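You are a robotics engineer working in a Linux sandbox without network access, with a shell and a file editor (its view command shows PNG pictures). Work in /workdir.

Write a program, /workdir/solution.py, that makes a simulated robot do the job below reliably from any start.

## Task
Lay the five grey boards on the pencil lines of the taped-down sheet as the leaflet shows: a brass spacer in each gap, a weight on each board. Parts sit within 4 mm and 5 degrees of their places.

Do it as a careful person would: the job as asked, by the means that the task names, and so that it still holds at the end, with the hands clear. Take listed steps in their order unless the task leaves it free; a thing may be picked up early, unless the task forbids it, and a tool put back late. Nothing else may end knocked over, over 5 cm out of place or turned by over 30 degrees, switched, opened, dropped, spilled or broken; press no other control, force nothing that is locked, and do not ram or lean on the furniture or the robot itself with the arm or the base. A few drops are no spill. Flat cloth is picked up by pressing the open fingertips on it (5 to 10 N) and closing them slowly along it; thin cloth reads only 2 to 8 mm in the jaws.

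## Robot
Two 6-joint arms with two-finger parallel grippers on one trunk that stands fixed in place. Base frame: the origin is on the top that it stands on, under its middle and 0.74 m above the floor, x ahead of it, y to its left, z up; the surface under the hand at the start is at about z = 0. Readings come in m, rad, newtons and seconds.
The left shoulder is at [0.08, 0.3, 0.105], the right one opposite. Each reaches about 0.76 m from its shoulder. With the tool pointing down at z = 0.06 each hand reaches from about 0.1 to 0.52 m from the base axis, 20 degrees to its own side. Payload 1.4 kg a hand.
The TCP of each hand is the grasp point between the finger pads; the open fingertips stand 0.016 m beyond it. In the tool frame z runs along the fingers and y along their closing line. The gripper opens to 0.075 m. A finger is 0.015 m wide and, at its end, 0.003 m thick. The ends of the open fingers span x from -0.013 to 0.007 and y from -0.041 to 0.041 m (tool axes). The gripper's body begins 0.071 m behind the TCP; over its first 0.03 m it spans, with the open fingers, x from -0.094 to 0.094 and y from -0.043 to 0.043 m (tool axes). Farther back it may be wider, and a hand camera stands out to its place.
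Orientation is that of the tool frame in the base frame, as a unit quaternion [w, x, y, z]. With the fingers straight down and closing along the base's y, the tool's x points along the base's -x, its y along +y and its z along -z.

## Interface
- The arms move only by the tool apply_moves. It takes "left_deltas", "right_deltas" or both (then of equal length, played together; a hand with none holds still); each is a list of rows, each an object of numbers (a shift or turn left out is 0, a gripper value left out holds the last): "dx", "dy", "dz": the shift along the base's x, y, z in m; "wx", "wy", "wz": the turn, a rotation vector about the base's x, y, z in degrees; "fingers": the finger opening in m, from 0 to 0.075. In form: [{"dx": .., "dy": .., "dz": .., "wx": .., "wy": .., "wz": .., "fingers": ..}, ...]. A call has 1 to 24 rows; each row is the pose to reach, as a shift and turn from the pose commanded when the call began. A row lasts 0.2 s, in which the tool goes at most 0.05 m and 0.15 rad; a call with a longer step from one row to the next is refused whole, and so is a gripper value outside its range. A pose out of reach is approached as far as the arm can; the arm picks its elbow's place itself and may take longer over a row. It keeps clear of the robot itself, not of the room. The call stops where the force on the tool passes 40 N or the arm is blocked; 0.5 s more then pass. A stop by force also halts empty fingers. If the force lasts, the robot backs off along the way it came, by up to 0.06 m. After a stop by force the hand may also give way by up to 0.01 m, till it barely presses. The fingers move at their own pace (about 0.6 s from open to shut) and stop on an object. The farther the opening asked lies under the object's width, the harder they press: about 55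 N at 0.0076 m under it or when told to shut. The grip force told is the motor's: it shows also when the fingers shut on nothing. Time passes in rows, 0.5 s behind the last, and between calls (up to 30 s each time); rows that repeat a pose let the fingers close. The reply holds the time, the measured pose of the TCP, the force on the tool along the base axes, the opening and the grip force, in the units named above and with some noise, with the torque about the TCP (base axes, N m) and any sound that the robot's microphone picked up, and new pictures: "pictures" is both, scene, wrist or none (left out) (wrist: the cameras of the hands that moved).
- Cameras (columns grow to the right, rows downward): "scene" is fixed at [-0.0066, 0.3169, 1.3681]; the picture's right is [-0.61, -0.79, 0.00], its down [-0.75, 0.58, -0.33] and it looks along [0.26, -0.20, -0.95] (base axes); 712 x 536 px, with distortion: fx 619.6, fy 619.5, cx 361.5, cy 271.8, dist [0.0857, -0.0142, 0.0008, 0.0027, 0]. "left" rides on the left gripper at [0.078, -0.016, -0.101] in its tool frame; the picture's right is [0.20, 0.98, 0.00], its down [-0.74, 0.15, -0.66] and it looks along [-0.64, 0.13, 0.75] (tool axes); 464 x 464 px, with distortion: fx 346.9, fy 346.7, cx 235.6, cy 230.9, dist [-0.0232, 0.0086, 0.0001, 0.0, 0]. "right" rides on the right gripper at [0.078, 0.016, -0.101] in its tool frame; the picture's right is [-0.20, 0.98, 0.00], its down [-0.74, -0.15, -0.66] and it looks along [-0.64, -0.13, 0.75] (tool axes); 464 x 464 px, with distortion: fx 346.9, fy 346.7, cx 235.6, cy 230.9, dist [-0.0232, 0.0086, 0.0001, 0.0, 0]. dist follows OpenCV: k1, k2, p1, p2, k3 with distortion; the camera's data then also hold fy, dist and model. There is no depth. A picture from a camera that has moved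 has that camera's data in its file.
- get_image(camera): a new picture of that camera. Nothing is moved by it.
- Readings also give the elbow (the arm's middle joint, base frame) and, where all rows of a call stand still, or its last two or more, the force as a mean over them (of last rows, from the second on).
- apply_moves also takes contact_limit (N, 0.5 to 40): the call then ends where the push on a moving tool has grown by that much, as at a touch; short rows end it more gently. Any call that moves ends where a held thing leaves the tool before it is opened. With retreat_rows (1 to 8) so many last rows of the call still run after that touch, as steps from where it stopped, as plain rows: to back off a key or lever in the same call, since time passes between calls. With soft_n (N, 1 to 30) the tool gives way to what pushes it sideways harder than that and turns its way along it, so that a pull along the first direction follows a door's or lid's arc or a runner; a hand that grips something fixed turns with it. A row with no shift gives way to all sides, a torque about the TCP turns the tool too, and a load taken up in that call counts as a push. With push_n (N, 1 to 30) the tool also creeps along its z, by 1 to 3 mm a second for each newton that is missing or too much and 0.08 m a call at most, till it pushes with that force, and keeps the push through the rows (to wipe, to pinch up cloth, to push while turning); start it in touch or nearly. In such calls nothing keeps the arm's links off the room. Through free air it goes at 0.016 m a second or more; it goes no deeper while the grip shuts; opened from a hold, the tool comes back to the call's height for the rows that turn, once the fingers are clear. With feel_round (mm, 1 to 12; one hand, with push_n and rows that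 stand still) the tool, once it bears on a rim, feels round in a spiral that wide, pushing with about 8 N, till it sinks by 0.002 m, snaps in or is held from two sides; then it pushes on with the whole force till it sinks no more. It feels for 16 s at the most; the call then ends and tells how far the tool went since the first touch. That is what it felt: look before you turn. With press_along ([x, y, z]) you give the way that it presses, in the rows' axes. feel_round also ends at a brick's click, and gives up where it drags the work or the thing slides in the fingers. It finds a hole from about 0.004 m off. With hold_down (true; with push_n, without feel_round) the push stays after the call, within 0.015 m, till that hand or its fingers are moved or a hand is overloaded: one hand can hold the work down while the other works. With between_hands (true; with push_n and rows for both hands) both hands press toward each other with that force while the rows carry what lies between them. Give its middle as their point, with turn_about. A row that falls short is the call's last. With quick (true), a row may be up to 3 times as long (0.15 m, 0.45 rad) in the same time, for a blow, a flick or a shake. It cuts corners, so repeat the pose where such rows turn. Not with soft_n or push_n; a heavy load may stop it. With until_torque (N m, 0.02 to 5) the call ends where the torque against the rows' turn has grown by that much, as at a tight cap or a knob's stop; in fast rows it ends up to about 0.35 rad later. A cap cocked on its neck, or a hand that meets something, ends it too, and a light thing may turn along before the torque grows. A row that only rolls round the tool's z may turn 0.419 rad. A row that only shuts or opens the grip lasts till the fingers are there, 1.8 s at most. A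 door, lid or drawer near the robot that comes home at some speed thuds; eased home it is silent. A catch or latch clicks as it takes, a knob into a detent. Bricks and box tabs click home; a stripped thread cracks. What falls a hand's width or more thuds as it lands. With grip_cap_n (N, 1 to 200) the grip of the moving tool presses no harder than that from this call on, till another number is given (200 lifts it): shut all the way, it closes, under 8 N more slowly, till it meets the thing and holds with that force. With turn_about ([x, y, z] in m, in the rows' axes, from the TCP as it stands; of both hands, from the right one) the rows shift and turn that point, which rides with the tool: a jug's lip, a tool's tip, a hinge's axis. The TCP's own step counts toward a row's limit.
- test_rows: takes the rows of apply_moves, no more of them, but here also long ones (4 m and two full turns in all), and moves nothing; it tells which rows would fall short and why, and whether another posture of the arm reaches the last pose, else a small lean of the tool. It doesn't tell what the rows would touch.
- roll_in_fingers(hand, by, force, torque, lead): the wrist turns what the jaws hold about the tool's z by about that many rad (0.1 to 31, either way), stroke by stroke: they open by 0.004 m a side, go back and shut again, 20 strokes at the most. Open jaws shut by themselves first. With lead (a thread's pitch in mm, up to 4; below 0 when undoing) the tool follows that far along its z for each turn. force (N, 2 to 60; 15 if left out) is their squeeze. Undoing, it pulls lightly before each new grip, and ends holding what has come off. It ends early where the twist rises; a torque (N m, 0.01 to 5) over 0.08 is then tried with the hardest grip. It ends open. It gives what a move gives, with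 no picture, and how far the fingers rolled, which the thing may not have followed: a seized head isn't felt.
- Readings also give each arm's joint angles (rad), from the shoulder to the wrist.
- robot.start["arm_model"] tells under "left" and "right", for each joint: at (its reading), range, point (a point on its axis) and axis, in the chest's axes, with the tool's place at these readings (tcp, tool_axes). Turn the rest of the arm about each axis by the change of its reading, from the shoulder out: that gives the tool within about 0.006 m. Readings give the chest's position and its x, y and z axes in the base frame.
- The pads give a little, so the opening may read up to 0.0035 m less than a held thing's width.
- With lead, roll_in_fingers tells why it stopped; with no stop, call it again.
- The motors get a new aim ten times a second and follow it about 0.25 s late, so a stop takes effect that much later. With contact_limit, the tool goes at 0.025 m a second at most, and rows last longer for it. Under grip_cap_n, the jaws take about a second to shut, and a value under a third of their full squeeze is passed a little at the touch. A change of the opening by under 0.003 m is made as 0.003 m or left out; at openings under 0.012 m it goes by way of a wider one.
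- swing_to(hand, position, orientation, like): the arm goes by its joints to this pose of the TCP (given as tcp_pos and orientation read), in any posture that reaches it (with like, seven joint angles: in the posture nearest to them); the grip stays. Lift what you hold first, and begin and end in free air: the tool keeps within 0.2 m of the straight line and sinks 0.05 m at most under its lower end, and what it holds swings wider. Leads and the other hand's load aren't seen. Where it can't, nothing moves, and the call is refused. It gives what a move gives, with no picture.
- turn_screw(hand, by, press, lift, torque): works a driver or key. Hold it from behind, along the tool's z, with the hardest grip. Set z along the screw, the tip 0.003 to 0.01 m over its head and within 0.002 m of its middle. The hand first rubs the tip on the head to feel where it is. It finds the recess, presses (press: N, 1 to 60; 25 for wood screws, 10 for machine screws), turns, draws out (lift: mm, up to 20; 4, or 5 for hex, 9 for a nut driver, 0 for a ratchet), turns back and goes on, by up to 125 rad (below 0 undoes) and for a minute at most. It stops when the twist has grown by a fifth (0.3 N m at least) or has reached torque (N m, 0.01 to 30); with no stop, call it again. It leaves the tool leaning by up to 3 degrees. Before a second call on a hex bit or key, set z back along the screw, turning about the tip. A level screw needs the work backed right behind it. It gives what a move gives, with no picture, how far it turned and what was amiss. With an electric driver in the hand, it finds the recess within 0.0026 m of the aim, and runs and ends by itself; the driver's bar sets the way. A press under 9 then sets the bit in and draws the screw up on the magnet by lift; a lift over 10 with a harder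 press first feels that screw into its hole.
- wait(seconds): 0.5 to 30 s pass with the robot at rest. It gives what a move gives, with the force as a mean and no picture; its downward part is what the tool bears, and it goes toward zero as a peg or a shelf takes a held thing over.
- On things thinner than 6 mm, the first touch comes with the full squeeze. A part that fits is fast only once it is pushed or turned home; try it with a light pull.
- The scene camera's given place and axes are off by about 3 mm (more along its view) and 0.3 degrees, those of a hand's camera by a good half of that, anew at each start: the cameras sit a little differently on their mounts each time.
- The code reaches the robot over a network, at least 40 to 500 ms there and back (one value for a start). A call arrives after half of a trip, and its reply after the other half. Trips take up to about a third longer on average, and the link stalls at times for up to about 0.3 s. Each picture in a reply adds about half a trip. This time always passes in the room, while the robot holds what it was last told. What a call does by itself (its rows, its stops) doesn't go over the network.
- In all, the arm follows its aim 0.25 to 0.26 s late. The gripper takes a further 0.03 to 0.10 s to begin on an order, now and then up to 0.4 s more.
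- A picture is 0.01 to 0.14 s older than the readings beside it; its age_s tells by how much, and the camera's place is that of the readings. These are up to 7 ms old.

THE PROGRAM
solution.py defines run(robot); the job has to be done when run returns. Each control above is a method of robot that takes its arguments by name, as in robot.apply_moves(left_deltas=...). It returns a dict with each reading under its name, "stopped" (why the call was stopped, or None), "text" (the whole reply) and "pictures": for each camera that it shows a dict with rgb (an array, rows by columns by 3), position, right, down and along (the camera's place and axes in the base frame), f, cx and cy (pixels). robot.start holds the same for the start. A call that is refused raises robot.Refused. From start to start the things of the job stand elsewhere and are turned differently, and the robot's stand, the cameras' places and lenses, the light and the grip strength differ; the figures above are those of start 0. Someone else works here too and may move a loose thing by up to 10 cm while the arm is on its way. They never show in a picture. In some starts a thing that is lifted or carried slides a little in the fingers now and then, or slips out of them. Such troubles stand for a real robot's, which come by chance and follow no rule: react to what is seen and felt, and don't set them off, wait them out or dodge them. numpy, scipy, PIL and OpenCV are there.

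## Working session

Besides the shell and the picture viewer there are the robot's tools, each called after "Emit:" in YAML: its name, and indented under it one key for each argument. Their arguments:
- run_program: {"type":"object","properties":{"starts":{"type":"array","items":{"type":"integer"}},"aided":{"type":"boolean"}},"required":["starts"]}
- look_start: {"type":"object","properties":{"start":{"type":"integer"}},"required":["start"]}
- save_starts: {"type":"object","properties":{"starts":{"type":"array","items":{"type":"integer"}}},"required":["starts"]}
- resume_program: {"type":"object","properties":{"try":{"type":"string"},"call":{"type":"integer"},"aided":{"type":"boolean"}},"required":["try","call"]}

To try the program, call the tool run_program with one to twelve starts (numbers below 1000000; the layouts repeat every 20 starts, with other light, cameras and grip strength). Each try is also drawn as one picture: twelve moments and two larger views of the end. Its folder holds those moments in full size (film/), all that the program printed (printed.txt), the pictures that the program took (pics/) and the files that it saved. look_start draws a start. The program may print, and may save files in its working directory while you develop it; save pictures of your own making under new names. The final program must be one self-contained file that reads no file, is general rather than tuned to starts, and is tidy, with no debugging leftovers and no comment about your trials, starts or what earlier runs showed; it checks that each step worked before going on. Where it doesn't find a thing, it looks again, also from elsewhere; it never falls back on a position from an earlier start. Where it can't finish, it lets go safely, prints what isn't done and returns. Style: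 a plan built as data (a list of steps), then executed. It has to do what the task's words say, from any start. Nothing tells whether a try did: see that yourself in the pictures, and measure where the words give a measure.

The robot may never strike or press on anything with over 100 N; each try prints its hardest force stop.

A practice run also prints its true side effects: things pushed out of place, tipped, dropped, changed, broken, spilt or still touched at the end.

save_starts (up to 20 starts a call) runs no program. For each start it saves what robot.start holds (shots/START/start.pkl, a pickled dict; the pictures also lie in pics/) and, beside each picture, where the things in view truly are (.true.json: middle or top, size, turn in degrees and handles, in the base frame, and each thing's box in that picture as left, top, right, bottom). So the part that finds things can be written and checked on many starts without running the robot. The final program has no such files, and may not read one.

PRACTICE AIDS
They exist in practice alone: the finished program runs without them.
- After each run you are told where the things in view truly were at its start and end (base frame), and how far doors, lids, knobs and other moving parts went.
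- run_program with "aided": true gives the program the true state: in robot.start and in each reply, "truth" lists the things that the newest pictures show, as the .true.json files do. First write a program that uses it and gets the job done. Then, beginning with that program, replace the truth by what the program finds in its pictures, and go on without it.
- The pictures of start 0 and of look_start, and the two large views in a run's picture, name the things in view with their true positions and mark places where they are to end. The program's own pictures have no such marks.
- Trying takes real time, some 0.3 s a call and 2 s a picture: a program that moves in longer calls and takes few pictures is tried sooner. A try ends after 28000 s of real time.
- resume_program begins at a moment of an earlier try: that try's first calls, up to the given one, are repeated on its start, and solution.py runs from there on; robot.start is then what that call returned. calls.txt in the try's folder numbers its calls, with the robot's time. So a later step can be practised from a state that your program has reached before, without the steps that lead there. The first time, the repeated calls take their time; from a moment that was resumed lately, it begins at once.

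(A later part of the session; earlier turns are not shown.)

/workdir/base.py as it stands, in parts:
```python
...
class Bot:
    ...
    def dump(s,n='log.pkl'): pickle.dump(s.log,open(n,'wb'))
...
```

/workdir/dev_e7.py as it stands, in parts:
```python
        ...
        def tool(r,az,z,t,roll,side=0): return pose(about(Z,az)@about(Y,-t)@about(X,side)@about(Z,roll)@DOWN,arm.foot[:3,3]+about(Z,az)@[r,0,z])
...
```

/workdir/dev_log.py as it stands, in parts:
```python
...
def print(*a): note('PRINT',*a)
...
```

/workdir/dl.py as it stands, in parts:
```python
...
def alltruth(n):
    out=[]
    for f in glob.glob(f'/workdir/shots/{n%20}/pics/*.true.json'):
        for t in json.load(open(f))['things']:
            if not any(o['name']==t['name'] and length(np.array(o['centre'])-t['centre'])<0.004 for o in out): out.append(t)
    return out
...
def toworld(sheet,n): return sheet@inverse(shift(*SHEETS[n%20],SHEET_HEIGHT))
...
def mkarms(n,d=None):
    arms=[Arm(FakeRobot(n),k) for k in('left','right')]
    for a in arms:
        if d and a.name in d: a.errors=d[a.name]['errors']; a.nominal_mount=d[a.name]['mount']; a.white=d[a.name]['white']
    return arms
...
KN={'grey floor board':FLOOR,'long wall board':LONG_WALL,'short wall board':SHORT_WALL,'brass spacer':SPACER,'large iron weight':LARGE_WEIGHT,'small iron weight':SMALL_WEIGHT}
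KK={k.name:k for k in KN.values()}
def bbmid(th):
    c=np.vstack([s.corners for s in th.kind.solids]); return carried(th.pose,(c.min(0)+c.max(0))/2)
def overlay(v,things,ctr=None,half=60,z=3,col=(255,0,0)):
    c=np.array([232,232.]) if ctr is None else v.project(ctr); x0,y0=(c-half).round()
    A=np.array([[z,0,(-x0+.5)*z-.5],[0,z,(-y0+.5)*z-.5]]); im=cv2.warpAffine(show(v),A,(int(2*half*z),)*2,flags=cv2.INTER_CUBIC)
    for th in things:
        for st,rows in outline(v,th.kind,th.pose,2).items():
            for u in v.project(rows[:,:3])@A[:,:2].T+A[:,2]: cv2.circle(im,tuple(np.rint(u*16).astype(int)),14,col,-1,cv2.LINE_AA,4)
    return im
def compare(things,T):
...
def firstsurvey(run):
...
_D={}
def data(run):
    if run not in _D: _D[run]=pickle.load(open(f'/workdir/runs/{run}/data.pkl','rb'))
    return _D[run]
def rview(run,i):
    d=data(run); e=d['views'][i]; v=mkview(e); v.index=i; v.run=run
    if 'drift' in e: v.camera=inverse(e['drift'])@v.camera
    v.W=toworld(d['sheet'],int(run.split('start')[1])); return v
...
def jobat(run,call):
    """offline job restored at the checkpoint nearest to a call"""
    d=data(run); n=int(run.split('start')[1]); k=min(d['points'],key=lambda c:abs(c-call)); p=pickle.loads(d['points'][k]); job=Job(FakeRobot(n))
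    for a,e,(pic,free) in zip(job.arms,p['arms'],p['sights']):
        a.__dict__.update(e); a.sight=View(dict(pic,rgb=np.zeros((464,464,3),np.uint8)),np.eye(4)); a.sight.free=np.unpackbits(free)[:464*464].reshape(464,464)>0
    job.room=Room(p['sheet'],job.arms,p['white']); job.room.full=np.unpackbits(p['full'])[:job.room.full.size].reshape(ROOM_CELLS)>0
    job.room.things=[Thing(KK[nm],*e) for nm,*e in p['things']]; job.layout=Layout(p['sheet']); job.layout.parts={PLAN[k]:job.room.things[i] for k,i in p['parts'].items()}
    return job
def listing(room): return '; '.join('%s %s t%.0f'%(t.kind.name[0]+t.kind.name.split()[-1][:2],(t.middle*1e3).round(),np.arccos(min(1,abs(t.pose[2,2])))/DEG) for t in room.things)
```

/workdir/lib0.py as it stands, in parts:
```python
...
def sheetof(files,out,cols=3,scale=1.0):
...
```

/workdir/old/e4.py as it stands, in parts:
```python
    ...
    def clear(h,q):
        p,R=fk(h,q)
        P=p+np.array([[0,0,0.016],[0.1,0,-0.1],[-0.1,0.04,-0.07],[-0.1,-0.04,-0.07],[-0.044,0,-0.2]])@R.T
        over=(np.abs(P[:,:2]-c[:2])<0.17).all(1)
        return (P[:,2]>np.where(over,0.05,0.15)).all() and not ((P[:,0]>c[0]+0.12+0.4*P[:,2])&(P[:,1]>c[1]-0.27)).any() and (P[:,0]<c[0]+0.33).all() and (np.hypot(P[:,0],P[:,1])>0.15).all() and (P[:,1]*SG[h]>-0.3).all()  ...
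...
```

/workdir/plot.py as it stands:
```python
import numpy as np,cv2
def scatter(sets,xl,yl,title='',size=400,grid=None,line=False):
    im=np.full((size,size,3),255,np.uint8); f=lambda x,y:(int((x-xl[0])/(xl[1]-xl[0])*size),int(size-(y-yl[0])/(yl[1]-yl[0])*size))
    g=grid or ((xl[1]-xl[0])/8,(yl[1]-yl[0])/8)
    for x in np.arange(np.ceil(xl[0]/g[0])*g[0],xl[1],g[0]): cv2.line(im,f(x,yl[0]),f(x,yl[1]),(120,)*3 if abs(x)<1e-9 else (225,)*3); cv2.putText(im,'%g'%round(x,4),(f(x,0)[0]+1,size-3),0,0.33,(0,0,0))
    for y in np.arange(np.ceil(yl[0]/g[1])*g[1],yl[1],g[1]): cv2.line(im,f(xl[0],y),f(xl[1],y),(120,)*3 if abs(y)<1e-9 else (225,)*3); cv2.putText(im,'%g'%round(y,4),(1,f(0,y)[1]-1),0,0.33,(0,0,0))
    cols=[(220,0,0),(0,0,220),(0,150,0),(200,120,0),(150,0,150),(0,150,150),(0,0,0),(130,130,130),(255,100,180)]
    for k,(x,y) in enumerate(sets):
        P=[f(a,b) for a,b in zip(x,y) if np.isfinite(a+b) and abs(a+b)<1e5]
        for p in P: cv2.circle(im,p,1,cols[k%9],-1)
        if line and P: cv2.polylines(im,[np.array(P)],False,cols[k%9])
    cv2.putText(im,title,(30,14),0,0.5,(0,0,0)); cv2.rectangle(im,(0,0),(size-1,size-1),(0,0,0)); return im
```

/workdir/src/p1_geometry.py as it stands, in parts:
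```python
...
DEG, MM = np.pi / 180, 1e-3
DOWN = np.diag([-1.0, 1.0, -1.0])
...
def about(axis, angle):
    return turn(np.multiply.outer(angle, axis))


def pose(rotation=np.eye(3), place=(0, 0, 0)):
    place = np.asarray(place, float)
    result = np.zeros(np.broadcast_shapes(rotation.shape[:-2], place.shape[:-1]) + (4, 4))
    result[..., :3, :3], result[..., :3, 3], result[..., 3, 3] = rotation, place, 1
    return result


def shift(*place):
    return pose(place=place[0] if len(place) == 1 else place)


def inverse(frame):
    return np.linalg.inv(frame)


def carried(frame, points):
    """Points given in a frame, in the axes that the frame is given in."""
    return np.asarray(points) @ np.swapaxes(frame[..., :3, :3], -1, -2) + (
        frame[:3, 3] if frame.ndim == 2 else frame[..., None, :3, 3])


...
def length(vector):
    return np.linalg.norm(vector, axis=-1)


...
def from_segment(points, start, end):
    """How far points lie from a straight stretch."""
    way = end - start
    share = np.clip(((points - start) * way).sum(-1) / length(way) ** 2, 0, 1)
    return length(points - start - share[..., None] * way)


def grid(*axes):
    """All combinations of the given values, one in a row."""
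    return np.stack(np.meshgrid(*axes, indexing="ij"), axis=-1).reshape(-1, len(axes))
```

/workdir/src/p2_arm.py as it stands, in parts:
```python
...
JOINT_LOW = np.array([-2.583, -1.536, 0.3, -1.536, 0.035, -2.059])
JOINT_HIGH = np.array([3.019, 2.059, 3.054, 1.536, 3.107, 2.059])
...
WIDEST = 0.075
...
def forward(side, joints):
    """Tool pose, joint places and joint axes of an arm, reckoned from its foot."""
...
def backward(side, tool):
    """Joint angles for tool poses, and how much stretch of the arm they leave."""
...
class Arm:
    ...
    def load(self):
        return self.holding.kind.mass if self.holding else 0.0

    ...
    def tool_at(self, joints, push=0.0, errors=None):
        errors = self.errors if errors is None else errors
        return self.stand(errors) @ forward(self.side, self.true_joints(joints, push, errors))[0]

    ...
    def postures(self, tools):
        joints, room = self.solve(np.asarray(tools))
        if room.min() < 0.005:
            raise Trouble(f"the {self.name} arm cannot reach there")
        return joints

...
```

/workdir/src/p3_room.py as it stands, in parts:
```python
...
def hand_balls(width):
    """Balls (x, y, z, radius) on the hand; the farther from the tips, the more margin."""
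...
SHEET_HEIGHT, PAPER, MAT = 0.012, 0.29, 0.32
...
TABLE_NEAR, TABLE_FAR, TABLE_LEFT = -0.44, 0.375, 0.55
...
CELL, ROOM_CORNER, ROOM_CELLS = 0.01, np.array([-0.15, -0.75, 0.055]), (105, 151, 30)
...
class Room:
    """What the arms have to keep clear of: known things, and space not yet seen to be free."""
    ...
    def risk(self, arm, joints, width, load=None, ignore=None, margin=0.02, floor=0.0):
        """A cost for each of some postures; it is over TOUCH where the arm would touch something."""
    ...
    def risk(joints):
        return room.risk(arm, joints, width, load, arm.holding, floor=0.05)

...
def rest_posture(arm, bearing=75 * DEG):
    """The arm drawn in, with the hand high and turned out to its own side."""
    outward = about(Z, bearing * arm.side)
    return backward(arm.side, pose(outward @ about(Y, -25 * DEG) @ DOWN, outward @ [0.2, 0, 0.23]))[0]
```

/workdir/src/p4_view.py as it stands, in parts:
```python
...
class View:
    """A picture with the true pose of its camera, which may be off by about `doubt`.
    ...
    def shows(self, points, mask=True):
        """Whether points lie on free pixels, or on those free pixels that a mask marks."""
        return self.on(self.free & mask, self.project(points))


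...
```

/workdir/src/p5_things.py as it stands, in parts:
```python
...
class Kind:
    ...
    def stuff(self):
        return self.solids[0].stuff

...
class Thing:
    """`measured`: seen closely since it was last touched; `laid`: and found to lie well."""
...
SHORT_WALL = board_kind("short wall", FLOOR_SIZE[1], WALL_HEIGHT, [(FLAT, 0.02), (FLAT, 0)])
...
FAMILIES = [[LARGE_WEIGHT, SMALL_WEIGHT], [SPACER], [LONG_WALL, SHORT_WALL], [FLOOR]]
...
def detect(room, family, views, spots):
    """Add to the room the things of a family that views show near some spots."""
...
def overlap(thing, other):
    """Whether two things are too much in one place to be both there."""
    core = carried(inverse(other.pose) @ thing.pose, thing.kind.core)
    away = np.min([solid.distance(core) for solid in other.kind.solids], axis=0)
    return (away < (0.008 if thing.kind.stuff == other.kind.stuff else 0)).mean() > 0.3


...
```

```bash
cd /workdir && cat > t46.py <<'E'
from dl import *
import dl
run='019_start117'; job=jobat(run,87); room=job.room; room.things=[]
d=data(run); E=d['views']
_i=identify
def idf(room,family,spot,views):
    r=_i(room,family,spot,views)
    if family[0].stuff=='card': print('identify',(spot*1e3).round(),[v.index for v in views],'%.2f'%r[0],r[1].kind.name,(r[1].middle*1e3).round(),[o.kind.name for o in room.things if overlap(r[1],o)])
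    return r
dl.identify=idf
spots=carried(room.sheet,grid(np.arange(TABLE_NEAR+.02,TABLE_FAR-.01,.03),np.arange(TABLE_LEFT-.04,-.75,-.03),[-SHEET_HEIGHT]))
V=[rview(run,i) for i in range(22,40)]
View.but0=View.but
for f in FAMILIES: detect(room,f,V,spots)
print(listing(room))
at=np.array([.23,.5,.02])
ims=[overlay(v,[t for t in room.things if t.kind.stuff=='card'],None,232,1) for v in V if v.shows(at+[0,.04,0])]
print([v.index for v in V if v.shows(at+[0,.04,0])])
sheetof(ims,'v/a.png',3)
E
python t46.py; cat src/p4_view.py | sed -n 1,150p
```

```text
identify [ 266. -328.   21.] [35, 34] 0.13 short wall [ 281. -288.   21.] []
identify [ 274. -280.   21.] [34, 35] 0.13 long wall [ 281. -296.   20.] []
identify [354. 448.  21.] [22, 26, 24] 0.93 long wall [374. 448.  22.] []
identify [ 442. -128.   21.] [32, 37, 30] 0.13 long wall [ 465. -138.   20.] []
identify [346. 536.  21.] [26, 22, 24] 0.92 long wall [374. 538.  22.] []
identify [238. 456.  21.] [26, 23] 0.91 short wall [223. 455.  22.] []
identify [238. 540.  21.] [26, 23] 0.50 long wall [270. 537.  21.] []
identify [ 298. -240.   21.] [34, 35] 0.14 short wall [ 281. -283.   21.] []
identify [ 486. -144.   21.] [37, 30, 34] 0.19 short wall [ 474. -144.   21.] []
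identify [ 438. -176.   21.] [34, 35, 37] 0.23 long wall [ 478. -150.   21.] []
identify [194. 552.  21.] [27] 0.63 short wall [224. 540.  22.] []
identify [-170.  436.   21.] [27, 38, 33] 0.19 short wall [-191.  461.    0.] []
identify [ 310. -308.   21.] [35] 0.22 short wall [ 315. -313.   21.] []
identify [-182.  664.   21.] [27, 38] 0.40 long wall [-182.  650.   19.] []
identify [-154.  136.   21.] [33, 38] 0.24 long wall [-185.  119.    1.] []
identify [ 254. -372.   21.] [35, 34] 0.11 short wall [ 280. -338.   22.] []
identify [ 246. -328.   61.] [35, 34] 0.18 floor board [ 285. -292.   61.] []
identify [ 426. -136.   61.] [32, 37, 30] 0.79 floor board [ 419. -153.   61.] []
identify [ 258. -284.   61.] [34, 35] 0.15 floor board [ 283. -294.   61.] []
identify [ 386. -212.   61.] [34, 35] 0.27 floor board [ 399. -222.   61.] []
identify [ 234. -372.   61.] [35, 34] 0.07 floor board [ 240. -335.   61.] []
identify [110. 684.  61.] [27] 0.34 floor board [122. 708.  61.] []
identify [-182.  464.   61.] [27, 38] 0.19 floor board [-219.  464.    1.] []
identify [434. 756.  61.] [26, 24, 23] 0.21 floor board [484. 815.   2.] []
identify [-126.  468.   61.] [27, 38] 0.39 floor board [-167.  463.   61.] []
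identify [ 434. -184.   61.] [32, 34, 35] 0.43 floor board [ 428. -155.   60.] ['floor board']
identify [-150.  428.   61.] [27, 38] 0.37 floor board [-173.  471.   61.] []
identify [106. 732.  61.] [27] 0.36 floor board [118. 732.  61.] []
identify [438. -92.  61.] [32, 30] 0.23 floor board [470. -50.  62.] []
identify [-182.  136.   61.] [33, 38] 0.31 floor board [-192.  134.   61.] []
identify [-94.   8.  61.] [33] 0.13 floor board [-123.   37.   59.] []
swe [ 43. 118.  13.] t0; swe [302. -90.  13.] t1; swe [579. -58.  12.] t1; lwe [ 502. -232.   13.] t0; ssp [  90. -110.    7.] t0; ssp [342. -25.   6.] t1; ssp [ 353. -159.    8.] t1; ssp [498. -34.   6.] t1; lwa [374. 448.  22.] t1; lwa [374. 538.  22.] t1; swa [223. 455.  22.] t0; swa [224. 540.  22.] t0; fbo [ 419. -153.   61.] t90
[23, 26]
# ---------------------------------------------------------------- pictures

def sample(image, pixels):
    """Values of an image at fractional pixel positions (column, row)."""
    where = [pixels[..., 1], pixels[..., 0]]
    if image.ndim == 3:
        return np.stack([sample(image[..., i], pixels) for i in range(image.shape[2])], -1)
    return ndimage.map_coordinates(image, where, order=1, mode="nearest", output=np.float32)


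def materials(rgb):
    """Which pixels show which material, judged by their colour against the paper's."""
    red, green, blue = np.moveaxis(np.log(cv2.GaussianBlur(rgb, (0, 0), 1.1) + 0.02), 2, 0)
    warm, tint = red - blue, green - (red + blue) / 2
    brass = tint > np.maximum(0.125, 0.035 + 0.15 * warm)
    iron = (tint > 0.06) & (warm < 0.15) & (green < -0.8)
    return {"brass": brass & ~iron, "iron": iron,
            "card": (warm > 0.095) & (warm < 0.27) & (np.abs(tint - 0.015) < 0.03),
            "wood": (warm > 0.35) & ~brass,
            "table": (warm < -0.025) & (tint < 0.035) & (green > -1.15)}


class View:
    """A picture with the true pose of its camera, which may be off by about `doubt`.

    `free` marks the pixels that are not blocked, at first by the hulls of the hand.
    """

    def __init__(self, picture, camera, white=None, hand=(), doubt=2 * MM):
        self.picture, self.camera, self.doubt = picture, camera, doubt
        rgb = picture["rgb"].astype(np.float32) / np.float32(255 if white is None else white)
        self.smooth, self.stuff = cv2.GaussianBlur(rgb, (0, 0), 0.6), materials(rgb)
        self.shade = np.log(cv2.GaussianBlur(rgb.mean(2), (0, 0), 0.7) + 0.02)
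        self.free = np.pad(~self.shadow(hand, 4)[2:-2, 2:-2], 2)

    def but(self, **changes):
        view = copy.copy(self)
        view.__dict__.update(changes)
        return view

    def past(self, things):
        """The view without what these things cover."""
        hulls = [hull for thing in things for hull in thing.hulls()]
        return self.but(free=self.free & ~self.shadow(hulls, 3))

    @property
    def place(self):
        return self.camera[:3, 3]

    def pixels_for(self, size, point):
        return size * self.picture["f"] / length(point - self.place)

    def local(self, points):
        return (points - self.place) @ self.camera[:3, :3]

    def project(self, points):
        local, lens = self.local(points), self.picture
        x, y = np.moveaxis(np.clip(local[..., :2] / np.maximum(local[..., 2:], 1e-4), -2, 2), -1, 0)
        k1, k2, p1, p2, k3 = lens["dist"]
        r2 = np.minimum(x * x + y * y, 1.5)
        scale = 1 + r2 * (k1 + r2 * (k2 + r2 * k3))
        return np.stack([
            (x * scale + 2 * p1 * x * y + p2 * (r2 + 2 * x * x)) * lens["f"] + lens["cx"],
            (y * scale + 2 * p2 * x * y + p1 * (r2 + 2 * y * y)) * lens["fy"] + lens["cy"]], -1)

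    def slopes(self, points, normals, pivot):
        """How far points move along picture directions as their thing turns and shifts."""
        local = self.local(points)
        inward = -(normals * local[:, :2]).sum(1) / local[:, 2]
        pull = np.c_[normals, inward] * self.picture["f"] / local[:, 2:] @ self.camera[:3, :3].T
        return np.hstack([np.cross(points - pivot, pull), pull])

    def shadow(self, hulls, grow=0):
        """The pixels that convex hulls cover."""
        mask = np.zeros(self.shade.shape, np.uint8)
        for hull in hulls:
            if self.local(hull)[:, 2].max() > 0:
                outline = cv2.convexHull(self.project(hull).astype(np.float32))
                cv2.fillConvexPoly(mask, np.rint(outline * 16).astype(np.int32), 1, shift=4)
        kernel = cv2.getStructuringElement(cv2.MORPH_ELLIPSE, (2 * abs(grow) + 1,) * 2)
        return (cv2.dilate if grow > 0 else cv2.erode)(mask, kernel) > 0

    def on(self, mask, pixels):
        """A mask's values at pixel positions; outside the picture, those of its rim."""
        column, row = np.moveaxis(np.rint(pixels).astype(int), -1, 0)
        return mask[np.clip(row, 0, mask.shape[0] - 1), np.clip(column, 0, mask.shape[1] - 1)]

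    def shows(self, points, mask=True):
        """Whether points lie on free pixels, or on those free pixels that a mask marks."""
        return self.on(self.free & mask, self.project(points))


def hand_view(arm):
    picture = arm.robot.get_image(camera=arm.name)["pictures"][arm.name]
    arm.note(camera_pose(picture) @ inverse(arm.nominal_mount))
    tool, reach = arm.tool, arm.side * (arm.width / 2 + np.array([-0.034, 0.03]))
    hulls = [*finger_hulls(arm.width), grid([-0.02, 0.008], reach, [-0.074, -0.063]),
             grid([-0.094, 0.004], [-0.048, 0.048], [-0.1, -0.071])]
    return View(picture, tool @ arm.mount(), arm.white, [carried(tool, hull) for hull in hulls])


def arm_hulls(arm):
    """Rough hulls round the links and the hand of an arm."""
    places = np.vstack([0 * X, forward(arm.side, arm.joints)[1][1:5]]) + arm.foot[:3, 3]
    ball = 0.042 * unit(grid(*[(-1, 0, 1)] * 3))
    hand = carried(arm.tool, HAND_BALLS[:, :3])[:, None] + 0.5 * ball
    return [*(np.vstack([a + ball, b + ball]) for a, b in zip(places, places[1:])),
            np.vstack(hand), *(carried(arm.tool, hull) for hull in finger_hulls(arm.width))]


def scene_view(arms, white=None):
    picture = arms[0].robot.get_image(camera="scene")["pictures"]["scene"]
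    hulls = [hull for arm in arms for hull in arm_hulls(arm)]
    return View(picture, camera_pose(picture), white, hulls, 5 * MM)


def paper_white(view, sheet):
    points = carried(sheet, grid(*[np.linspace(-0.12, 0.12, 25)] * 2, [0]))
    shown = view.shows(points)
    colours = sample(view.picture["rgb"], view.project(points[shown] if shown.any() else points))
    return np.median(colours[colours.sum(1) >= np.percentile(colours.sum(1), 60)], axis=0)


def refine(start, measure, spread, reaches):
    """Fit a pose to picture measurements, which are sought less and less far from it.

    `spread` tells how far the pose may well be turned and shifted, and goes on for any further
    unknowns. `measure(pose, reach, *further)` gives slopes, misses and weights.
    """
    change, hold = np.zeros(len(spread)), 1 / np.asarray(spread) ** 2
    for reach in reaches:
        slopes, misses, weights = measure(nudged(start, change[:6]), reach, *change[6:])
        change += np.linalg.solve(slopes.T * weights @ slopes + np.diag(hold),
                                  slopes.T * weights @ misses - hold * change)
    return nudged(start, change[:6]), change[6:]


def edge_points(corners, spacing):
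    """Points along the sides of a polygon, and the direction of their side."""
    points, ways = [], []
    for a, b in zip(corners, np.roll(corners, -1, axis=0)):
        count = max(int(length(b - a) / spacing), 2)
        points.append(a + np.linspace(0.05, 0.95, count)[:, None] * (b - a))
        ways.append(np.tile(unit(b - a), (count, 1)))
    return np.vstack(points), np.vstack(ways)


def rectangle(x, y, z=0.0):
    return np.array([[-x, -y, 2 * z], [x, -y, 2 * z], [x, y, 2 * z], [-x, y, 2 * z]]) / 2
```

View /workdir/v/a.png

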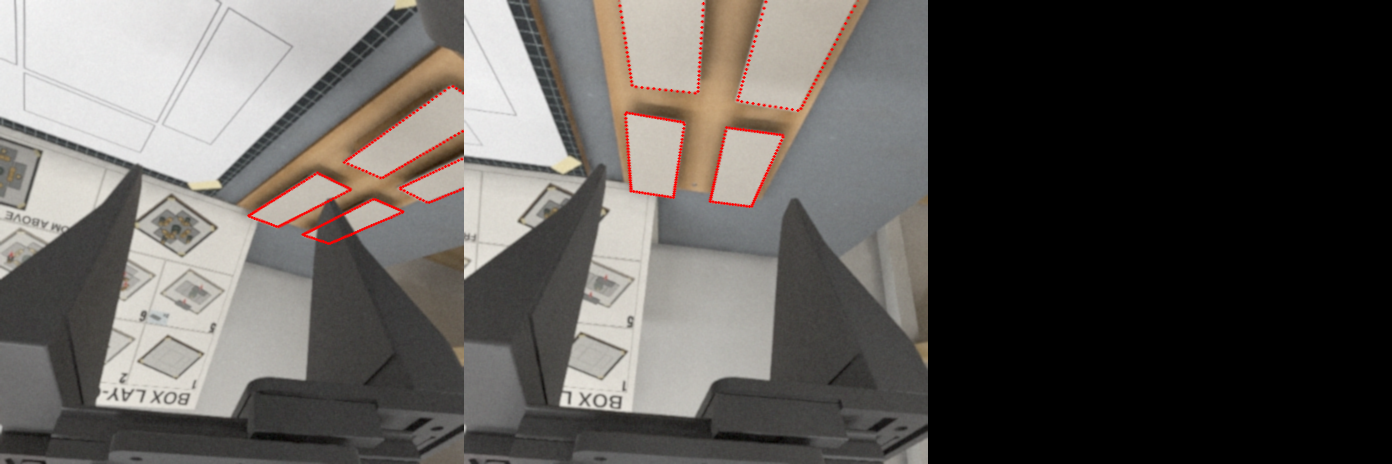

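```bash
cd /workdir && cat t45.py; cat > t49.py <<'E'
from dl import *
import dl
_i=identify; R=[]
def fill(th,views):
    core=carried(th.pose,th.kind.core)
    return sum(v.shows(core,v.stuff[th.kind.stuff]).sum() for v in views)/max(sum(v.shows(core).sum() for v in views),1)
def idf(room,family,spot,views):
    b,th=_i(room,family,spot,views)
    if b>0.35:
        ok=any(KN.get(t['name']) is th.kind and length(bbmid(th)-t['at'])<0.012 for t in T)
        near=any(KN.get(t['name']) in family and length(spot[:2]-t['at'][:2])<0.045 for t in T)
        R.append((run,th.kind.name,ok,near,b,fill(th,views),len(views),(th.middle*1e3).round(),any(overlap(th,o) for o in room.things),carried(inverse(room.sheet),th.middle)))
    return b,th
dl.identify=idf
for run in sys.argv[2:]:
    try: d,sc,V,T=firstsurvey(run)
    except Exception as e: print(run,e); continue
    arms=mkarms(int(run.split('start')[1]),d); room=Room(d['sheet'],arms)
    spots=carried(room.sheet,grid(np.arange(TABLE_NEAR+.02,TABLE_FAR-.01,.03),np.arange(TABLE_LEFT-.04,-.75,-.03),[-SHEET_HEIGHT]))
    away = np.min([length(spots - arm.foot[:3, 3]) for arm in arms], axis=0)
    spots = spots[(away > 0.08) & (away < 0.72) & (spots[:, 0] > -0.08) & (spots[:, 1] > -0.62)]
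    for f in FAMILIES: detect(room,f,V,spots)
    print(run,compare(room.things,T),flush=True)
pickle.dump(R,open(sys.argv[1],'wb'))
E
R=$(ls runs | grep -E '^01[89]_'); A=$(echo $R | tr ' ' '\n' | grep 018); B=$(echo $R | tr ' ' '\n' | grep 019)
export OMP_NUM_THREADS=1; (time python t49.py /tmp/ra.pkl $A > /tmp/a.txt 2>&1) 2>&1 | grep real & python t49.py /tmp/rb.pkl $B > /tmp/b.txt 2>&1; wait; cat /tmp/a.txt /tmp/b.txt | cut -c1-200
```

```text
# offline first-survey detection
from dl import *
for run in sys.argv[1:]:
    d,sc,V,T=firstsurvey(run); n=int(run.split('start')[1]); arms=mkarms(n,d); room=Room(d['sheet'],arms); t=time.time()
    spots=carried(room.sheet,grid(np.arange(TABLE_NEAR+.02,TABLE_FAR-.01,.03),np.arange(TABLE_LEFT-.04,-.75,-.03),[-SHEET_HEIGHT])); spots=spots[spots[:,1]>-.62]
    take_stock(room,V,spots); print(run,len(V),len(room.things),'%.0fs'%(time.time()-t),compare(room.things,T))
real	3m56.166s
018_start102 max() iterable argument is empty
018_start104 spacer [  8.9 -15.1   8.8] 13 0
018_start105 
018_start106 
018_start107 
018_start108 
018_start109 MISS small iron weight [0.148, -0.132, 0.022]
018_start111 MISS large iron weight [0.482, 0.033, 0.022]
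018_start113 
018_start116 
018_start117 
018_start118 EXTRA floor board [-81. -54.  61.]
019_start102 
019_start104 MISS brass spacer [0.539, -0.342, 0.012]
019_start105 MISS brass spacer [0.155, -0.17, 0.012]; EXTRA floor board [-46. 219.  62.]
019_start106 MISS short wall board [0.172, 0.49, 0.021]; MISS short wall board [0.167, 0.406, 0.021]; spacer [ 3.1 -2.  -2.5] 1 0; EXTRA long wall [243. 453.   3.]
019_start107 MISS brass spacer [0.549, -0.101, 0.012]
019_start108 MISS small iron weight [0.115, -0.174, 0.022]; EXTRA spacer [ 131. -179.    7.]
019_start109 spacer [-3.9  4.4  5.8] 8 0; MISS small iron weight [0.13, -0.348, 0.022]
019_start111 
019_start113 small weight [ 3.4 -1.5 -1.9] 0 0
019_start116 
019_start117 MISS short wall board [0.222, 0.54, 0.021]; MISS small iron weight [0.265, -0.249, 0.022]; EXTRA long wall [269. 537.  21.]
019_start118 
```

```bash
cd /workdir && cat > t50.py <<'E'
import pickle,numpy as np
R=pickle.load(open('/tmp/ra.pkl','rb'))+pickle.load(open('/tmp/rb.pkl','rb'))
for k in sorted({r[1] for r in R}):
    g=np.array([(r[4],r[5]) for r in R if r[1]==k and r[2]])
    print(k,len(g),'borne pct',np.percentile(g[:,0],[0,5,20,50]).round(2),'fill',np.percentile(g[:,1],[0,5,20,50]).round(2))
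    print('   false:',['%s%s %.2f/%.2f v%d%s'%(r[0][2]+r[0][-3:],'n' if r[3] else '',r[4],r[5],r[6],'O' if r[8] else '') for r in R if r[1]==k and not r[2] and r[4]>.42])
    print('   weak true:',['%s %.2f/%.2f v%d'%(r[0][2]+r[0][-3:],r[4],r[5],r[6]) for r in R if r[1]==k and r[2] and (r[4]<.6 or r[5]<.7)])
E
python t50.py
```

```text
floor board 43 borne pct [0.45 0.7  0.79 0.83] fill [0.73 0.76 0.79 0.81]
   false: ['8108 0.44/1.00 v1', '8113 0.44/0.56 v2', '8113 0.44/1.00 v1', '8116 0.46/0.70 v2', '8116 0.46/0.70 v2', '8118n 0.51/1.00 v3O', '8118 0.50/0.71 v1', '9105 0.54/0.78 v1', '9108 0.45/0.54 v3', '9109n 0.45/0.86 v3', '9113n 0.43/0.87 v3', '9117 0.46/0.50 v2', '9117 0.43/0.63 v1', '9118 0.45/0.76 v1', '9118 0.44/0.88 v1']
   weak true: ['8117 0.58/0.79 v3', '9117 0.45/0.84 v3']
large weight 33 borne pct [0.42 0.64 0.79 0.85] fill [0.49 0.68 0.85 0.89]
   false: ['8113n 0.59/0.93 v2O', '9116 0.68/0.94 v2']
   weak true: ['8111 0.42/0.49 v2', '9108 0.65/0.64 v3']
long wall 46 borne pct [0.85 0.88 0.9  0.92] fill [0.91 1.   1.   1.  ]
   false: ['8109 0.47/0.93 v3', '8111 0.43/0.94 v2', '8111 0.49/1.00 v2', '8111 0.43/1.00 v2', '8117 0.43/0.83 v1', '9106n 0.51/0.62 v1', '9106 0.58/1.00 v1', '9117n 0.51/0.75 v2', '9117 0.43/1.00 v1']
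   weak true: []
short wall 43 borne pct [0.59 0.9  0.92 0.94] fill [0.87 0.99 1.   1.  ]
   false: ['8104 0.45/1.00 v1', '8105 0.43/0.92 v1', '8106 0.43/1.00 v3', '8107n 0.42/0.82 v3', '8116 0.58/1.00 v1']
   weak true: ['8107 0.59/0.87 v3']
small weight 100 borne pct [0.62 0.71 0.8  0.87] fill [0.48 0.67 0.76 0.82]
   false: []
   weak true: ['8104 0.72/0.67 v1', '8104 0.74/0.48 v1', '8107 0.75/0.67 v3', '8117 0.68/0.53 v3', '8118 0.69/0.67 v3', '9102 0.67/0.69 v3', '9105 0.70/0.67 v1']
spacer 89 borne pct [0.55 0.66 0.75 0.85] fill [0.68 0.77 0.9  0.97]
   false: ['8104n 0.51/0.88 v1', '9107n 0.57/0.81 v1O', '9108 0.60/1.00 v1', '9108n 0.57/0.90 v2O']
   weak true: ['8106 0.55/0.68 v3']
```

```bash
cd /workdir && cat > t51.py <<'E'
from dl import *
import dl
ims=[]
for run,at in (('019_start106',[.17,.45,.02]),('019_start117',[.222,.52,.02])):
    d,sc,V,T=firstsurvey(run); at=np.array(at)
    W=toworld(d['sheet'],int(run[-3:]))
    tr=[]
    for t in T:
        if t['name']=='short wall board':
            tr.append(Thing(SHORT_WALL,pose(W[:3,:3]@about(Z,(t['yaw']+90)*DEG),t['at'])))
    for v in V:
        if v.shows(np.array([t.middle for t in tr])).any():
            im=overlay(v,tr,None,232,1); m=v.stuff['card']&v.free; im[m]=im[m]*0.6+np.array([0,100,0]); cv2.putText(im,f'{v.index}',(5,20),0,0.6,(255,255,0),2); ims.append(cv2.resize(im,(380,380),interpolation=cv2.INTER_AREA))
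sheetof(ims,'v/a.png',4)
E
python t51.py
```

```text
(no output)
```

View /workdir/v/a.png

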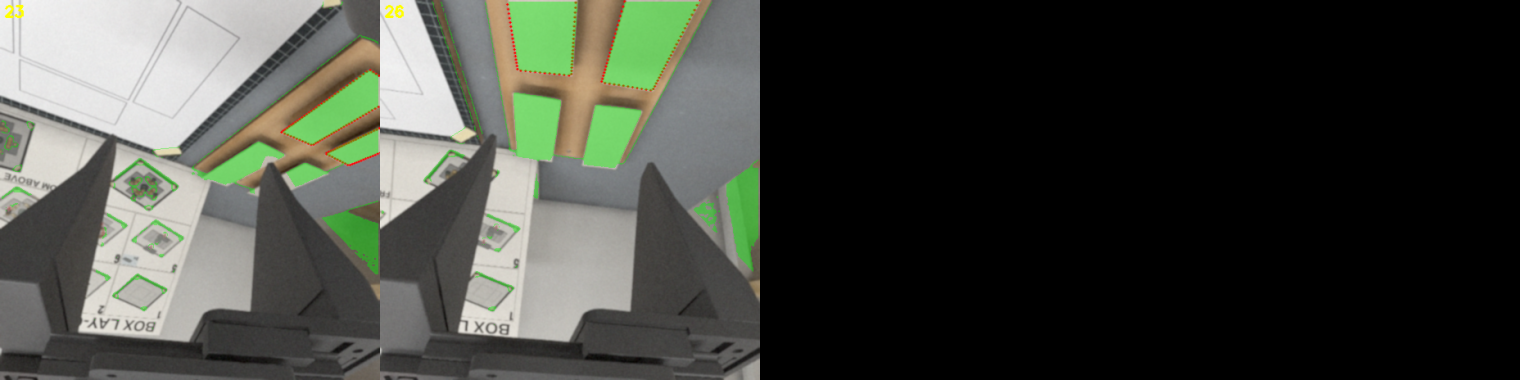

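```bash
cd /workdir && cat > t52.py <<'E'
from dl import *
run='019_start117'; d=data(run); job=jobat(run,786); room=job.room; arm=job.arms[1]
print(len(d['noway'])); w=d['noway'][0]
room.full=np.unpackbits(w['full'])[:room.full.size].reshape(ROOM_CELLS)>0; room.things=[Thing(KK[n],p,l) for n,p,l in w['things']]; print(listing(room))
arm.joints=w['joints']; arm.tool=arm.tool_at(arm.joints); print(arm.tool[:3,3])
for g in (w['goal'],rest_posture(arm),rest_posture(arm,20*DEG)):
    s=np.linspace(arm.joints,g,15); print(room.risk(arm,s,WIDEST,floor=.05).round())
print([(e['call'],np.degrees(e['joints'][0]).round()) for e in d['views'] if e['name']=='right' and abs(e['joints'][0])>1.5])
import dl
for r in sorted(glob.glob('runs/019_*')):
    d=data(r[5:]); print(r[-3:],[(e['name'][0]+(e['tag'] or '')[:3],int(np.degrees(e['joints'][0]))) for e in d['views'] if e['joints'] is not None and e['joints'][0]>1.65][:12]); dl._D.clear()
E
python t52.py; python ev.py 019_start106 | cut -c1-330
```

```text
16
swe [579. -58.  12.] t1; lwe [278. 207.  27.] t1; swe [303. -88.  13.] t0; ssp [  90. -110.    7.] t0; ssp [341. -25.   6.] t1; ssp [498. -34.   6.] t1; ssp [ 352. -160.    8.] t1; lwa [278. 295.  13.] t2; lwa [279. 119.  13.] t1; swa [376. 208.  13.] t0; fbo [277. 207.  13.] t0; fbo [234. 505.   8.] t4; fbo [169. 709.  62.] t90; swe [ 43. 117.  13.] t1; swe [ 269. -252.   13.] t0
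[-0.1  -0.1   0.18]
[   0.    7. 1080. 1160. 1160. 1088. 1069.   12.    0.    0.    0.    0.    0.    0.    0.]
[   0. 1023. 1160. 1051.    0.    0.    0.    0.    0.    0.    0.    0.    0.    0.    0.]
[   0.    3. 1080. 1160. 1053.    0.    0.    0.    0.    0.    0.    0.    0.    0.    0.]
[(631, np.float64(119.0)), (860, np.float64(133.0))]
102 [('rloo', 121), ('rloo', 140), ('rloo', 128), ('rloo', 132), ('rloo', 124), ('rloo', 139), ('rloo', 143), ('rloo', 145)]
104 []
105 [('rloo', 129)]
106 [('rloo', 98), ('rloo', 131), ('rloo', 145), ('rloo', 114), ('rloo', 163), ('rloo', 140), ('rloo', 151), ('rloo', 123), ('rloo', 153), ('rloo', 95), ('rloo', 150), ('rloo', 140)]
107 [('rloo', 132)]
108 [('lcal', 98), ('rloo', 132), ('rloo', 118), ('rloo', 96)]
109 [('lcal', 97), ('rloo', 129)]
111 []
113 [('rloo', 126)]
116 [('rloo', 148), ('rloo', 128), ('rloc', 126), ('rloc', 131), ('rloo', 124), ('rloo', 134), ('rloc', 105), ('rloc', 116)]
117 [('lloo', 123), ('rloo', 118), ('lloo', 130), ('lloo', 125), ('rloo', 132)]
118 [('lcal', 98)]
 stock12
94 flboM: Rc8t10w2 l42(.93,1mm,1°) w1.9 put l44(.86,3mm,1°) => 0.67 [-2.3 1.4 0.1] [-0.7 -0.1 1.2]
118 flboM: l46(.91,1mm,0°) pushL[010]t0 l48(.89,1mm,0°) => 0.89 [-2.9 -2.1 -0.2] [0.4 0.1 -0.0]
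136 flboM: l50(.87,0mm,0°) pushL[-100]t3 l52(.88,1mm,1°) => 0.55 [-1.3 -1.8 0.2] [-0.3 0.2 -0.4]
152 flboM: l54(.81,0mm,0°) pushL[0-10]t15 l56(.86,1mm,0°) => 0.46 [-1.4 -1.2 -0.1] [0.1 -0.1 -0.2]
168 flboM: l58(.85,0mm,0°) pushL[0-10]t14 l60(.88,1mm,0°) => 0.39 [-1.4 -0.6 -0.0] [0.3 -0.1 -0.1]
184 laweM: Rc8t45w18 l62(.89,1mm,1°) w17.3 p64(.66,3mm,4°) p65(.59,2mm,1°) put l66(.90,3mm,5°) => 0.73 [-2.8 -0.7 -0.4] [-0.3 0.3 -4.8]
211 lowaR: Lc14t0w50 l68(.92,1mm,0°) w49.5 p70(.56,1mm,2°) p71(.77,1mm,1°) put l72(.81,1mm,1°) => 0.78 [1.0 0.8 0.0] [-0.1 -1.0 -0.0]
235 lowaR: l74(.75,1mm,1°) pushR[100]t7 l76(.78,0mm,1°) => 0.73 [-0.1 0.7 0.0] [-0.1 -1.3 -0.6]
253 lowaL: Lc56t10w50 l78(.93,1mm,0°) w49.5 p80(.81,1mm,0°) p81(.82,0mm,0°) put l82(.87,1mm,0°) => 0.42 [-0.1 0.5 0.3] [0.4 -0.2 -0.2] stock12 stock13 !no short wall was found stock13 l116(.84,1mm,1°) l118(.93,0mm,2°) stock13 stock15
431 shwaF: Lc13t10w50 l152(.95,2mm,0°) w49.3 p154(.82,0mm,0°) p155(.85,0mm,0°) put l156(.76,3mm,0°) => 0.70 [-2.3 1.0 0.3] [0.3 -0.2 0.1] stock14 stock14 !no short wall was found stock14 stock14 stock14 !no short wall was found stock14 l239(.93,2mm,1°)
649 lowaR: l241(.80,1mm,1°) pushL[010]t1 l243(.79,1mm,1°) => 0.67 [0.4 0.8 0.2] [0.5 -0.2 -0.2] stock14 stock14 !no short wall was found stock14 stock14 stock14 !no short wall was found stock14 stock14 NOWAY right [167.6 -16.5 113.6 81.5 90.9 -26.1] [73.4 -12.1 97.3 80.9 87.6 -9.3] NOWAY right [167.6 -16.5 113.6 81.5 90.9 -26.1]
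1023 lowaR: l401(.87,1mm,0°) pushL[010]t7 l403(.84,1mm,0°) => 0.60 [0.5 0.4 0.3] [0.2 0.1 -0.0] stock14 stock15
1097 shwaN: Lc23t20w50 l432(.94,10mm,2°) w49.6 p434(.26,0mm,0°) p435(.81,0mm,1°) put l436(.78,1mm,0°) => 0.52 [-1.3 -0.6 0.3] [-0.0 0.2 -0.1]
1119 REVIEW stock15 flagged
1131 spF: Lc4t18w12 l443(.92,2mm,2°) w11.5 p445(.81,2mm,2°) p446(.82,1mm,1°) put l447(.89,2mm,1°) => 0.52 [1.9 -1.0 -0.3] [0.1 -1.4 0.4]
1155 spL: Rc11t36w26 l449(.93,1mm,1°) w25.5 p451(.86,0mm,3°) p452(.77,1mm,1°) put l453(.81,1mm,3°) => 0.32 [0.6 0.3 0.8] [2.5 -0.2 0.5]
1180 spR: Rc4t42w12 l455(.86,3mm,1°) w11.5 p457(.72,1mm,1°) p458(.73,1mm,1°) put l459(.87,1mm,2°) => 0.22 [0.2 -0.4 1.1] [1.3 0.5 0.6]
1202 spN: Rc13t1w26 NOWAY right [78.6 23.1 91.0 50.1 119.7 75.8] [162.4 -16.8 125.3 74.3 99.2 -43.7] !the right arm has no clear way stock15
1210 spN: Rc13t9w26 l463(.94,2mm,1°) w25.5 p465(.88,3mm,2°) <1225 TEXT None right hand out of reach, approached as far as the arm can: row 3 (row 3: the arm would meet the othe> !the right arm stopped short (out of reach) <1227 TEXT None right hand out of reach, approached as far as the arm can: row 3 (row 3: the arm would meet 
1253 REVIEW stock15 flagged
1265 smweF: Lc1t10w18 l478(.92,1mm,0°) w16.9 p480(.84,1mm,1°) p481(.65,1mm,0°) put l482(.78,1mm,3°) => 0.20 [0.8 0.1 0.0] [0.0 -0.3 -2.7]
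1288 smweL: Lc3t30w18 l484(.87,3mm,4°) w16.9 p486(.71,1mm,1°) p487(.76,0mm,1°) put l488(.76,2mm,1°) => 0.43 [0.2 1.7 0.1] [-0.4 -0.1 -1.1]
1311 smweR: Rc1t10w18 l490(.78,2mm,1°) w16.9 p492(.83,3mm,3°) p493(.72,0mm,0°) put l494(.79,1mm,4°) => 0.25 [-1.0 -0.1 0.0] [-0.2 1.0 -3.4]
1336 smweN: Rc4t45w18 l496(.87,2mm,2°) w16.9 p498(.62,2mm,1°) p499(.55,2mm,2°) put l500(.73,4mm,7°) => 0.89 [3.5 -0.6 0.1] [-0.0 -0.7 2.8]
1361 smweN: Rc2t31w18 l502(.58,1mm,8°) w16.9 p504(.81,0mm,0°) p505(.64,1mm,0°) put l506(.60,0mm,1°) => 0.11 [0.0 -0.5 -0.0] [-0.4 0.3 0.3]
1384 REVIEW stock15 flagged !PRINT All steps are done. END 513 views
```

```bash
cd /workdir && cat > t53.py <<'E'
from dl import *
for n in range(20):
    print(n,[(t['name'][:7],t['centre'][:2]) for t in alltruth(n) if t['name'] in KN and t['centre'][0]<0.12],end='; ')
print()
d=data('019_start116')
print([(e['call'],np.degrees(e['joints']).round(),e['tool'][:3,3].round(2)) for e in d['views'] if e['tag']=='locate' and e['joints'][0]>1.65])
E
python t53.py; python ev.py 019_start106 1202 1253 400; grep -h -A0 "STOP\|TEXT" runs/019_*/events.txt | cut -c1-260
```

```text
0 []; 1 []; 2 [('brass s', [0.11, -0.135])]; 3 []; 4 []; 5 [('small i', [0.114, 0.004])]; 6 [('brass s', [-0.03, -0.193])]; 7 []; 8 [('brass s', [0.09, -0.112]), ('small i', [0.115, -0.174])]; 9 []; 10 []; 11 []; 12 []; 13 [('brass s', [0.106, -0.099])]; 14 []; 15 []; 16 [('brass s', [0.019, -0.148])]; 17 [('brass s', [0.086, -0.108]), ('small i', [0.04, 0.12])]; 18 []; 19 []; 
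[(389, array([126.,  -8., 124.,  70., 102., -24.]), array([ 0.01, -0.15,  0.08])), (391, array([131.,  12., 108.,  84., 105., -17.]), array([-0.01, -0.14,  0.1 ])), (402, array([106., -26., 121.,  77.,  97.,  43.]), array([ 0.01, -0.16,  0.13])), (404, array([117., -21., 137.,  61., 110.,  53.]), array([ 0.01, -0.16,  0.05]))]
 l459(.87,1mm,2°) => 0.22 [0.2 -0.4 1.1] [1.3 0.5 0.6]
1202 spN: Rc13t1w26 NOWAY right [78.6 23.1 91.0 50.1 119.7 75.8] [162.4 -16.8 125.3 74.3 99.2 -43.7] !the right arm has no clear way stock15
1210 spN: Rc13t9w26 l463(.94,2mm,1°) w25.5 p465(.88,3mm,2°) <1225 TEXT None right hand out of reach, approached as far as the arm can: row 3 (row 3: the arm would meet the other arm; short by 0.013 m and 0.035 rad) 0.075 0.0255> !the right arm stopped short (out of reach) <1227 TEXT None right hand out of reach, approached as far as the arm can: row 3 (row 3: the arm would meet the other arm; short by 0.01 m and 0.07 rad) 0.075 0.0255> stock15 l471(.87,2mm,1°)
1253 REVIEW
  381    859 STOP stopped in row 4 (left hand): the held thing left the tool; the commanded pose is now the measured one stopped in row 4 (left hand): the held thing left the tool; the commanded pose is now the measured one 0.0 0.075
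--
  429    955 STOP stopped in row 5 (right hand): the held thing left the tool; the commanded pose is now the measured one stopped in row 5 (right hand): the held thing left the tool; the commanded pose is now the measured one 0.075 0.0
--
  503   1104 STOP stopped in row 6 (left hand): the held thing left the tool; the commanded pose is now the measured one stopped in row 6 (left hand): the held thing left the tool; the commanded pose is now the measured one 0.0 0.0746
--
 1225   3244 TEXT None right hand out of reach, approached as far as the arm can: row 3 (row 3: the arm would meet the other arm; short by 0.013 m and 0.035 rad) 0.075 0.0255
--
 1227   3248 TEXT None right hand out of reach, approached as far as the arm can: row 3 (row 3: the arm would meet the other arm; short by 0.01 m and 0.07 rad) 0.075 0.0255
```

```bash
cd /workdir && cat > t54.py <<'E'
from dl import *
run='019_start106'; d=data(run); job=jobat(run,1210); room=job.room; arm=job.arms[1]
e=d['views'][465]; print(e['call'],np.degrees(e['joints']).round(),e['tool'][:3].round(2))
def gaps(arm,j,w):
    balls=hand_balls(w); tool=arm.tool_at(j); P=carried(tool,balls[:,:3])
    pl=carried(arm.foot, forward(arm.side, rest_posture(arm))[1])*[1,-1,1]
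    segs=[(np.array([.06,.3*-arm.side,0]),np.array([.06,.3*-arm.side,.105])),(pl[1],pl[2]),(pl[2],pl[3]),(pl[3],pl[4])]
    return [round(1e3*(from_segment(P,a,b)-balls[:,3]).min()) for a,b in segs], room.risk(arm,j[None],w).round()
print((carried(arm.foot, forward(arm.side, rest_posture(arm))[1])*[1,-1,1]).round(2))
for dz in (0,-.01,-.02,-.03): print(gaps(arm,arm.postures(shift(0,0,dz)@e['tool']),.026))
import dl
for r in sorted(glob.glob('runs/019_*')):
    d=data(r[5:]); n=int(r[-3:]); arms=mkarms(n,d); G=[]
    for x in d['ease'] or []:
        a=arms[x[0]=='right']; G.append(gaps(a,x[8],.03)[0])
    if G: print(n,np.min(G,axis=0),end='; ')
    dl._D.clear()
E
python t54.py; grep -n "^122[3-7]" runs/019_start106/calls.txt | cut -c1-200
```

```text
1223 [  81.   46.   49.   82.   80. -100.] [[ 0.99 -0.01 -0.16  0.16]
 [-0.   -1.    0.01  0.16]
 [-0.16 -0.01 -0.99  0.08]]
[[0.07 0.32 0.1 ]
 [0.07 0.32 0.1 ]
 [0.04 0.22 0.35]
 [0.1  0.43 0.47]
 [0.1  0.46 0.4 ]
 [0.1  0.46 0.4 ]]
([110, 83, 118, 304], array([2.]))
([106, 86, 124, 308], array([1.]))
([103, 89, 131, 313], array([1.]))
([100, 93, 138, 318], array([0.]))
102 [264 267 332 471]; 104 [108  89 171 314]; 105 [189 188 205 366]; 106 [ 95  82 133 315]; 107 [146 134 170 307]; 108 [133 120 166 376]; 111 [131 123 150 309]; 113 [136 132 163 310]; 116 [111 125 163 321]; 117 [188 183 208 335]; 118 [100  95 188 302]; 1223:1223 3239.2 s get_image
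1224:1224 3242.9 s apply_moves
1225:1225 3244.4 s apply_moves
1226:1226 3245.7 s apply_moves
1227:1227 3247.8 s apply_moves
```

```bash
cd /workdir && cat > t54.py <<'E'
from dl import *
run='019_start106'; d=data(run); job=jobat(run,1210); room=job.room; arm=job.arms[1]
e=d['views'][465]
def gaps(arm,j):
    own=carried(arm.foot,forward(arm.side,j)[1]); P=np.vstack([np.linspace(own[2],own[3],8),np.linspace(own[3],own[4],3)])
    pl=carried(arm.foot, forward(arm.side, rest_posture(arm))[1])*[1,-1,1]
    segs=[(pl[1],pl[2]),(pl[2],pl[3])]
    return [round(1e3*(from_segment(P,a,b)).min()) for a,b in segs]
for dz in (0,-.01,-.02,-.03): print(gaps(arm,arm.postures(shift(0,0,dz)@e['tool'])))
import dl
for r in ('104','106','118','116'):
    d=data('019_start'+r); n=int(r); arms=mkarms(n,d)
    G=[gaps(arms[x[0]=='right'],x[8]) for x in d['ease']]; print(n,np.sort(np.min(G,axis=1))[:12])
    G=[gaps(arms[x['name']=='right'],x['joints']) for x in d['views'] if x['joints'] is not None]; print(n,np.sort(np.min(G,axis=1))[:12])
# tucked posture
job=jobat('019_start117',786); room=job.room; arm=job.arms[1]; room.full[:]=False; room.things=[]
for r,z,tilt in itertools.product((.1,.12,.14,.16),(.14,.18,.22),(-10,0,10)):
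    j,_=backward(-1,pose(about(Y,-tilt*DEG)@DOWN,[r,0,z])); js=np.tile(j,(20,1)); js[:,0]=np.linspace(60,140,20)*DEG
    if np.minimum(j-JOINT_LOW,JOINT_HIGH-j).min()>.03: print(r,z,tilt,np.degrees(j[1:4]).round(),room.risk(arm,js,WIDEST).max().round(1),end='; ')
E
python t54.py
```

```text
[112, 112]
[113, 114]
[115, 117]
[117, 121]
104 [198 200 205 207 277 278 279 298 298 305 305 307]
104 [205 213 254 258 265 267 270 272 277 288 298 302]
106 [109 151 156 157 157 160 160 161 171 174 175 176]
106 [112 150 157 158 165 165 167 171 173 175 176 176]
118 [166 168 174 242 244 244 245 246 275 275 275 276]
118 [144 174 202 215 240 242 244 249 265 267 271 273]
116 [149 151 154 155 155 157 157 159 189 189 190 202]
116 [136 137 138 140 154 157 188 189 191 208 208 209]
0.1 0.14 0 [-28. 122.  86.] 17.4; 0.1 0.14 10 [-38. 125.  82.] 1021.5; 0.12 0.14 0 [-24. 120.  84.] 9.4; 0.12 0.14 10 [-33. 124.  80.] 13.1; 0.14 0.14 0 [-19. 117.  82.] 4.3; 0.14 0.14 10 [-29. 121.  77.] 5.9; 0.14 0.18 10 [-26. 111.  85.] 0.4; 0.16 0.14 0 [-15. 114.  81.] 1035.5; 0.16 0.14 10 [-24. 119.  75.] 9.5; 0.16 0.18 10 [-22. 109.  83.] 9.7; 
```

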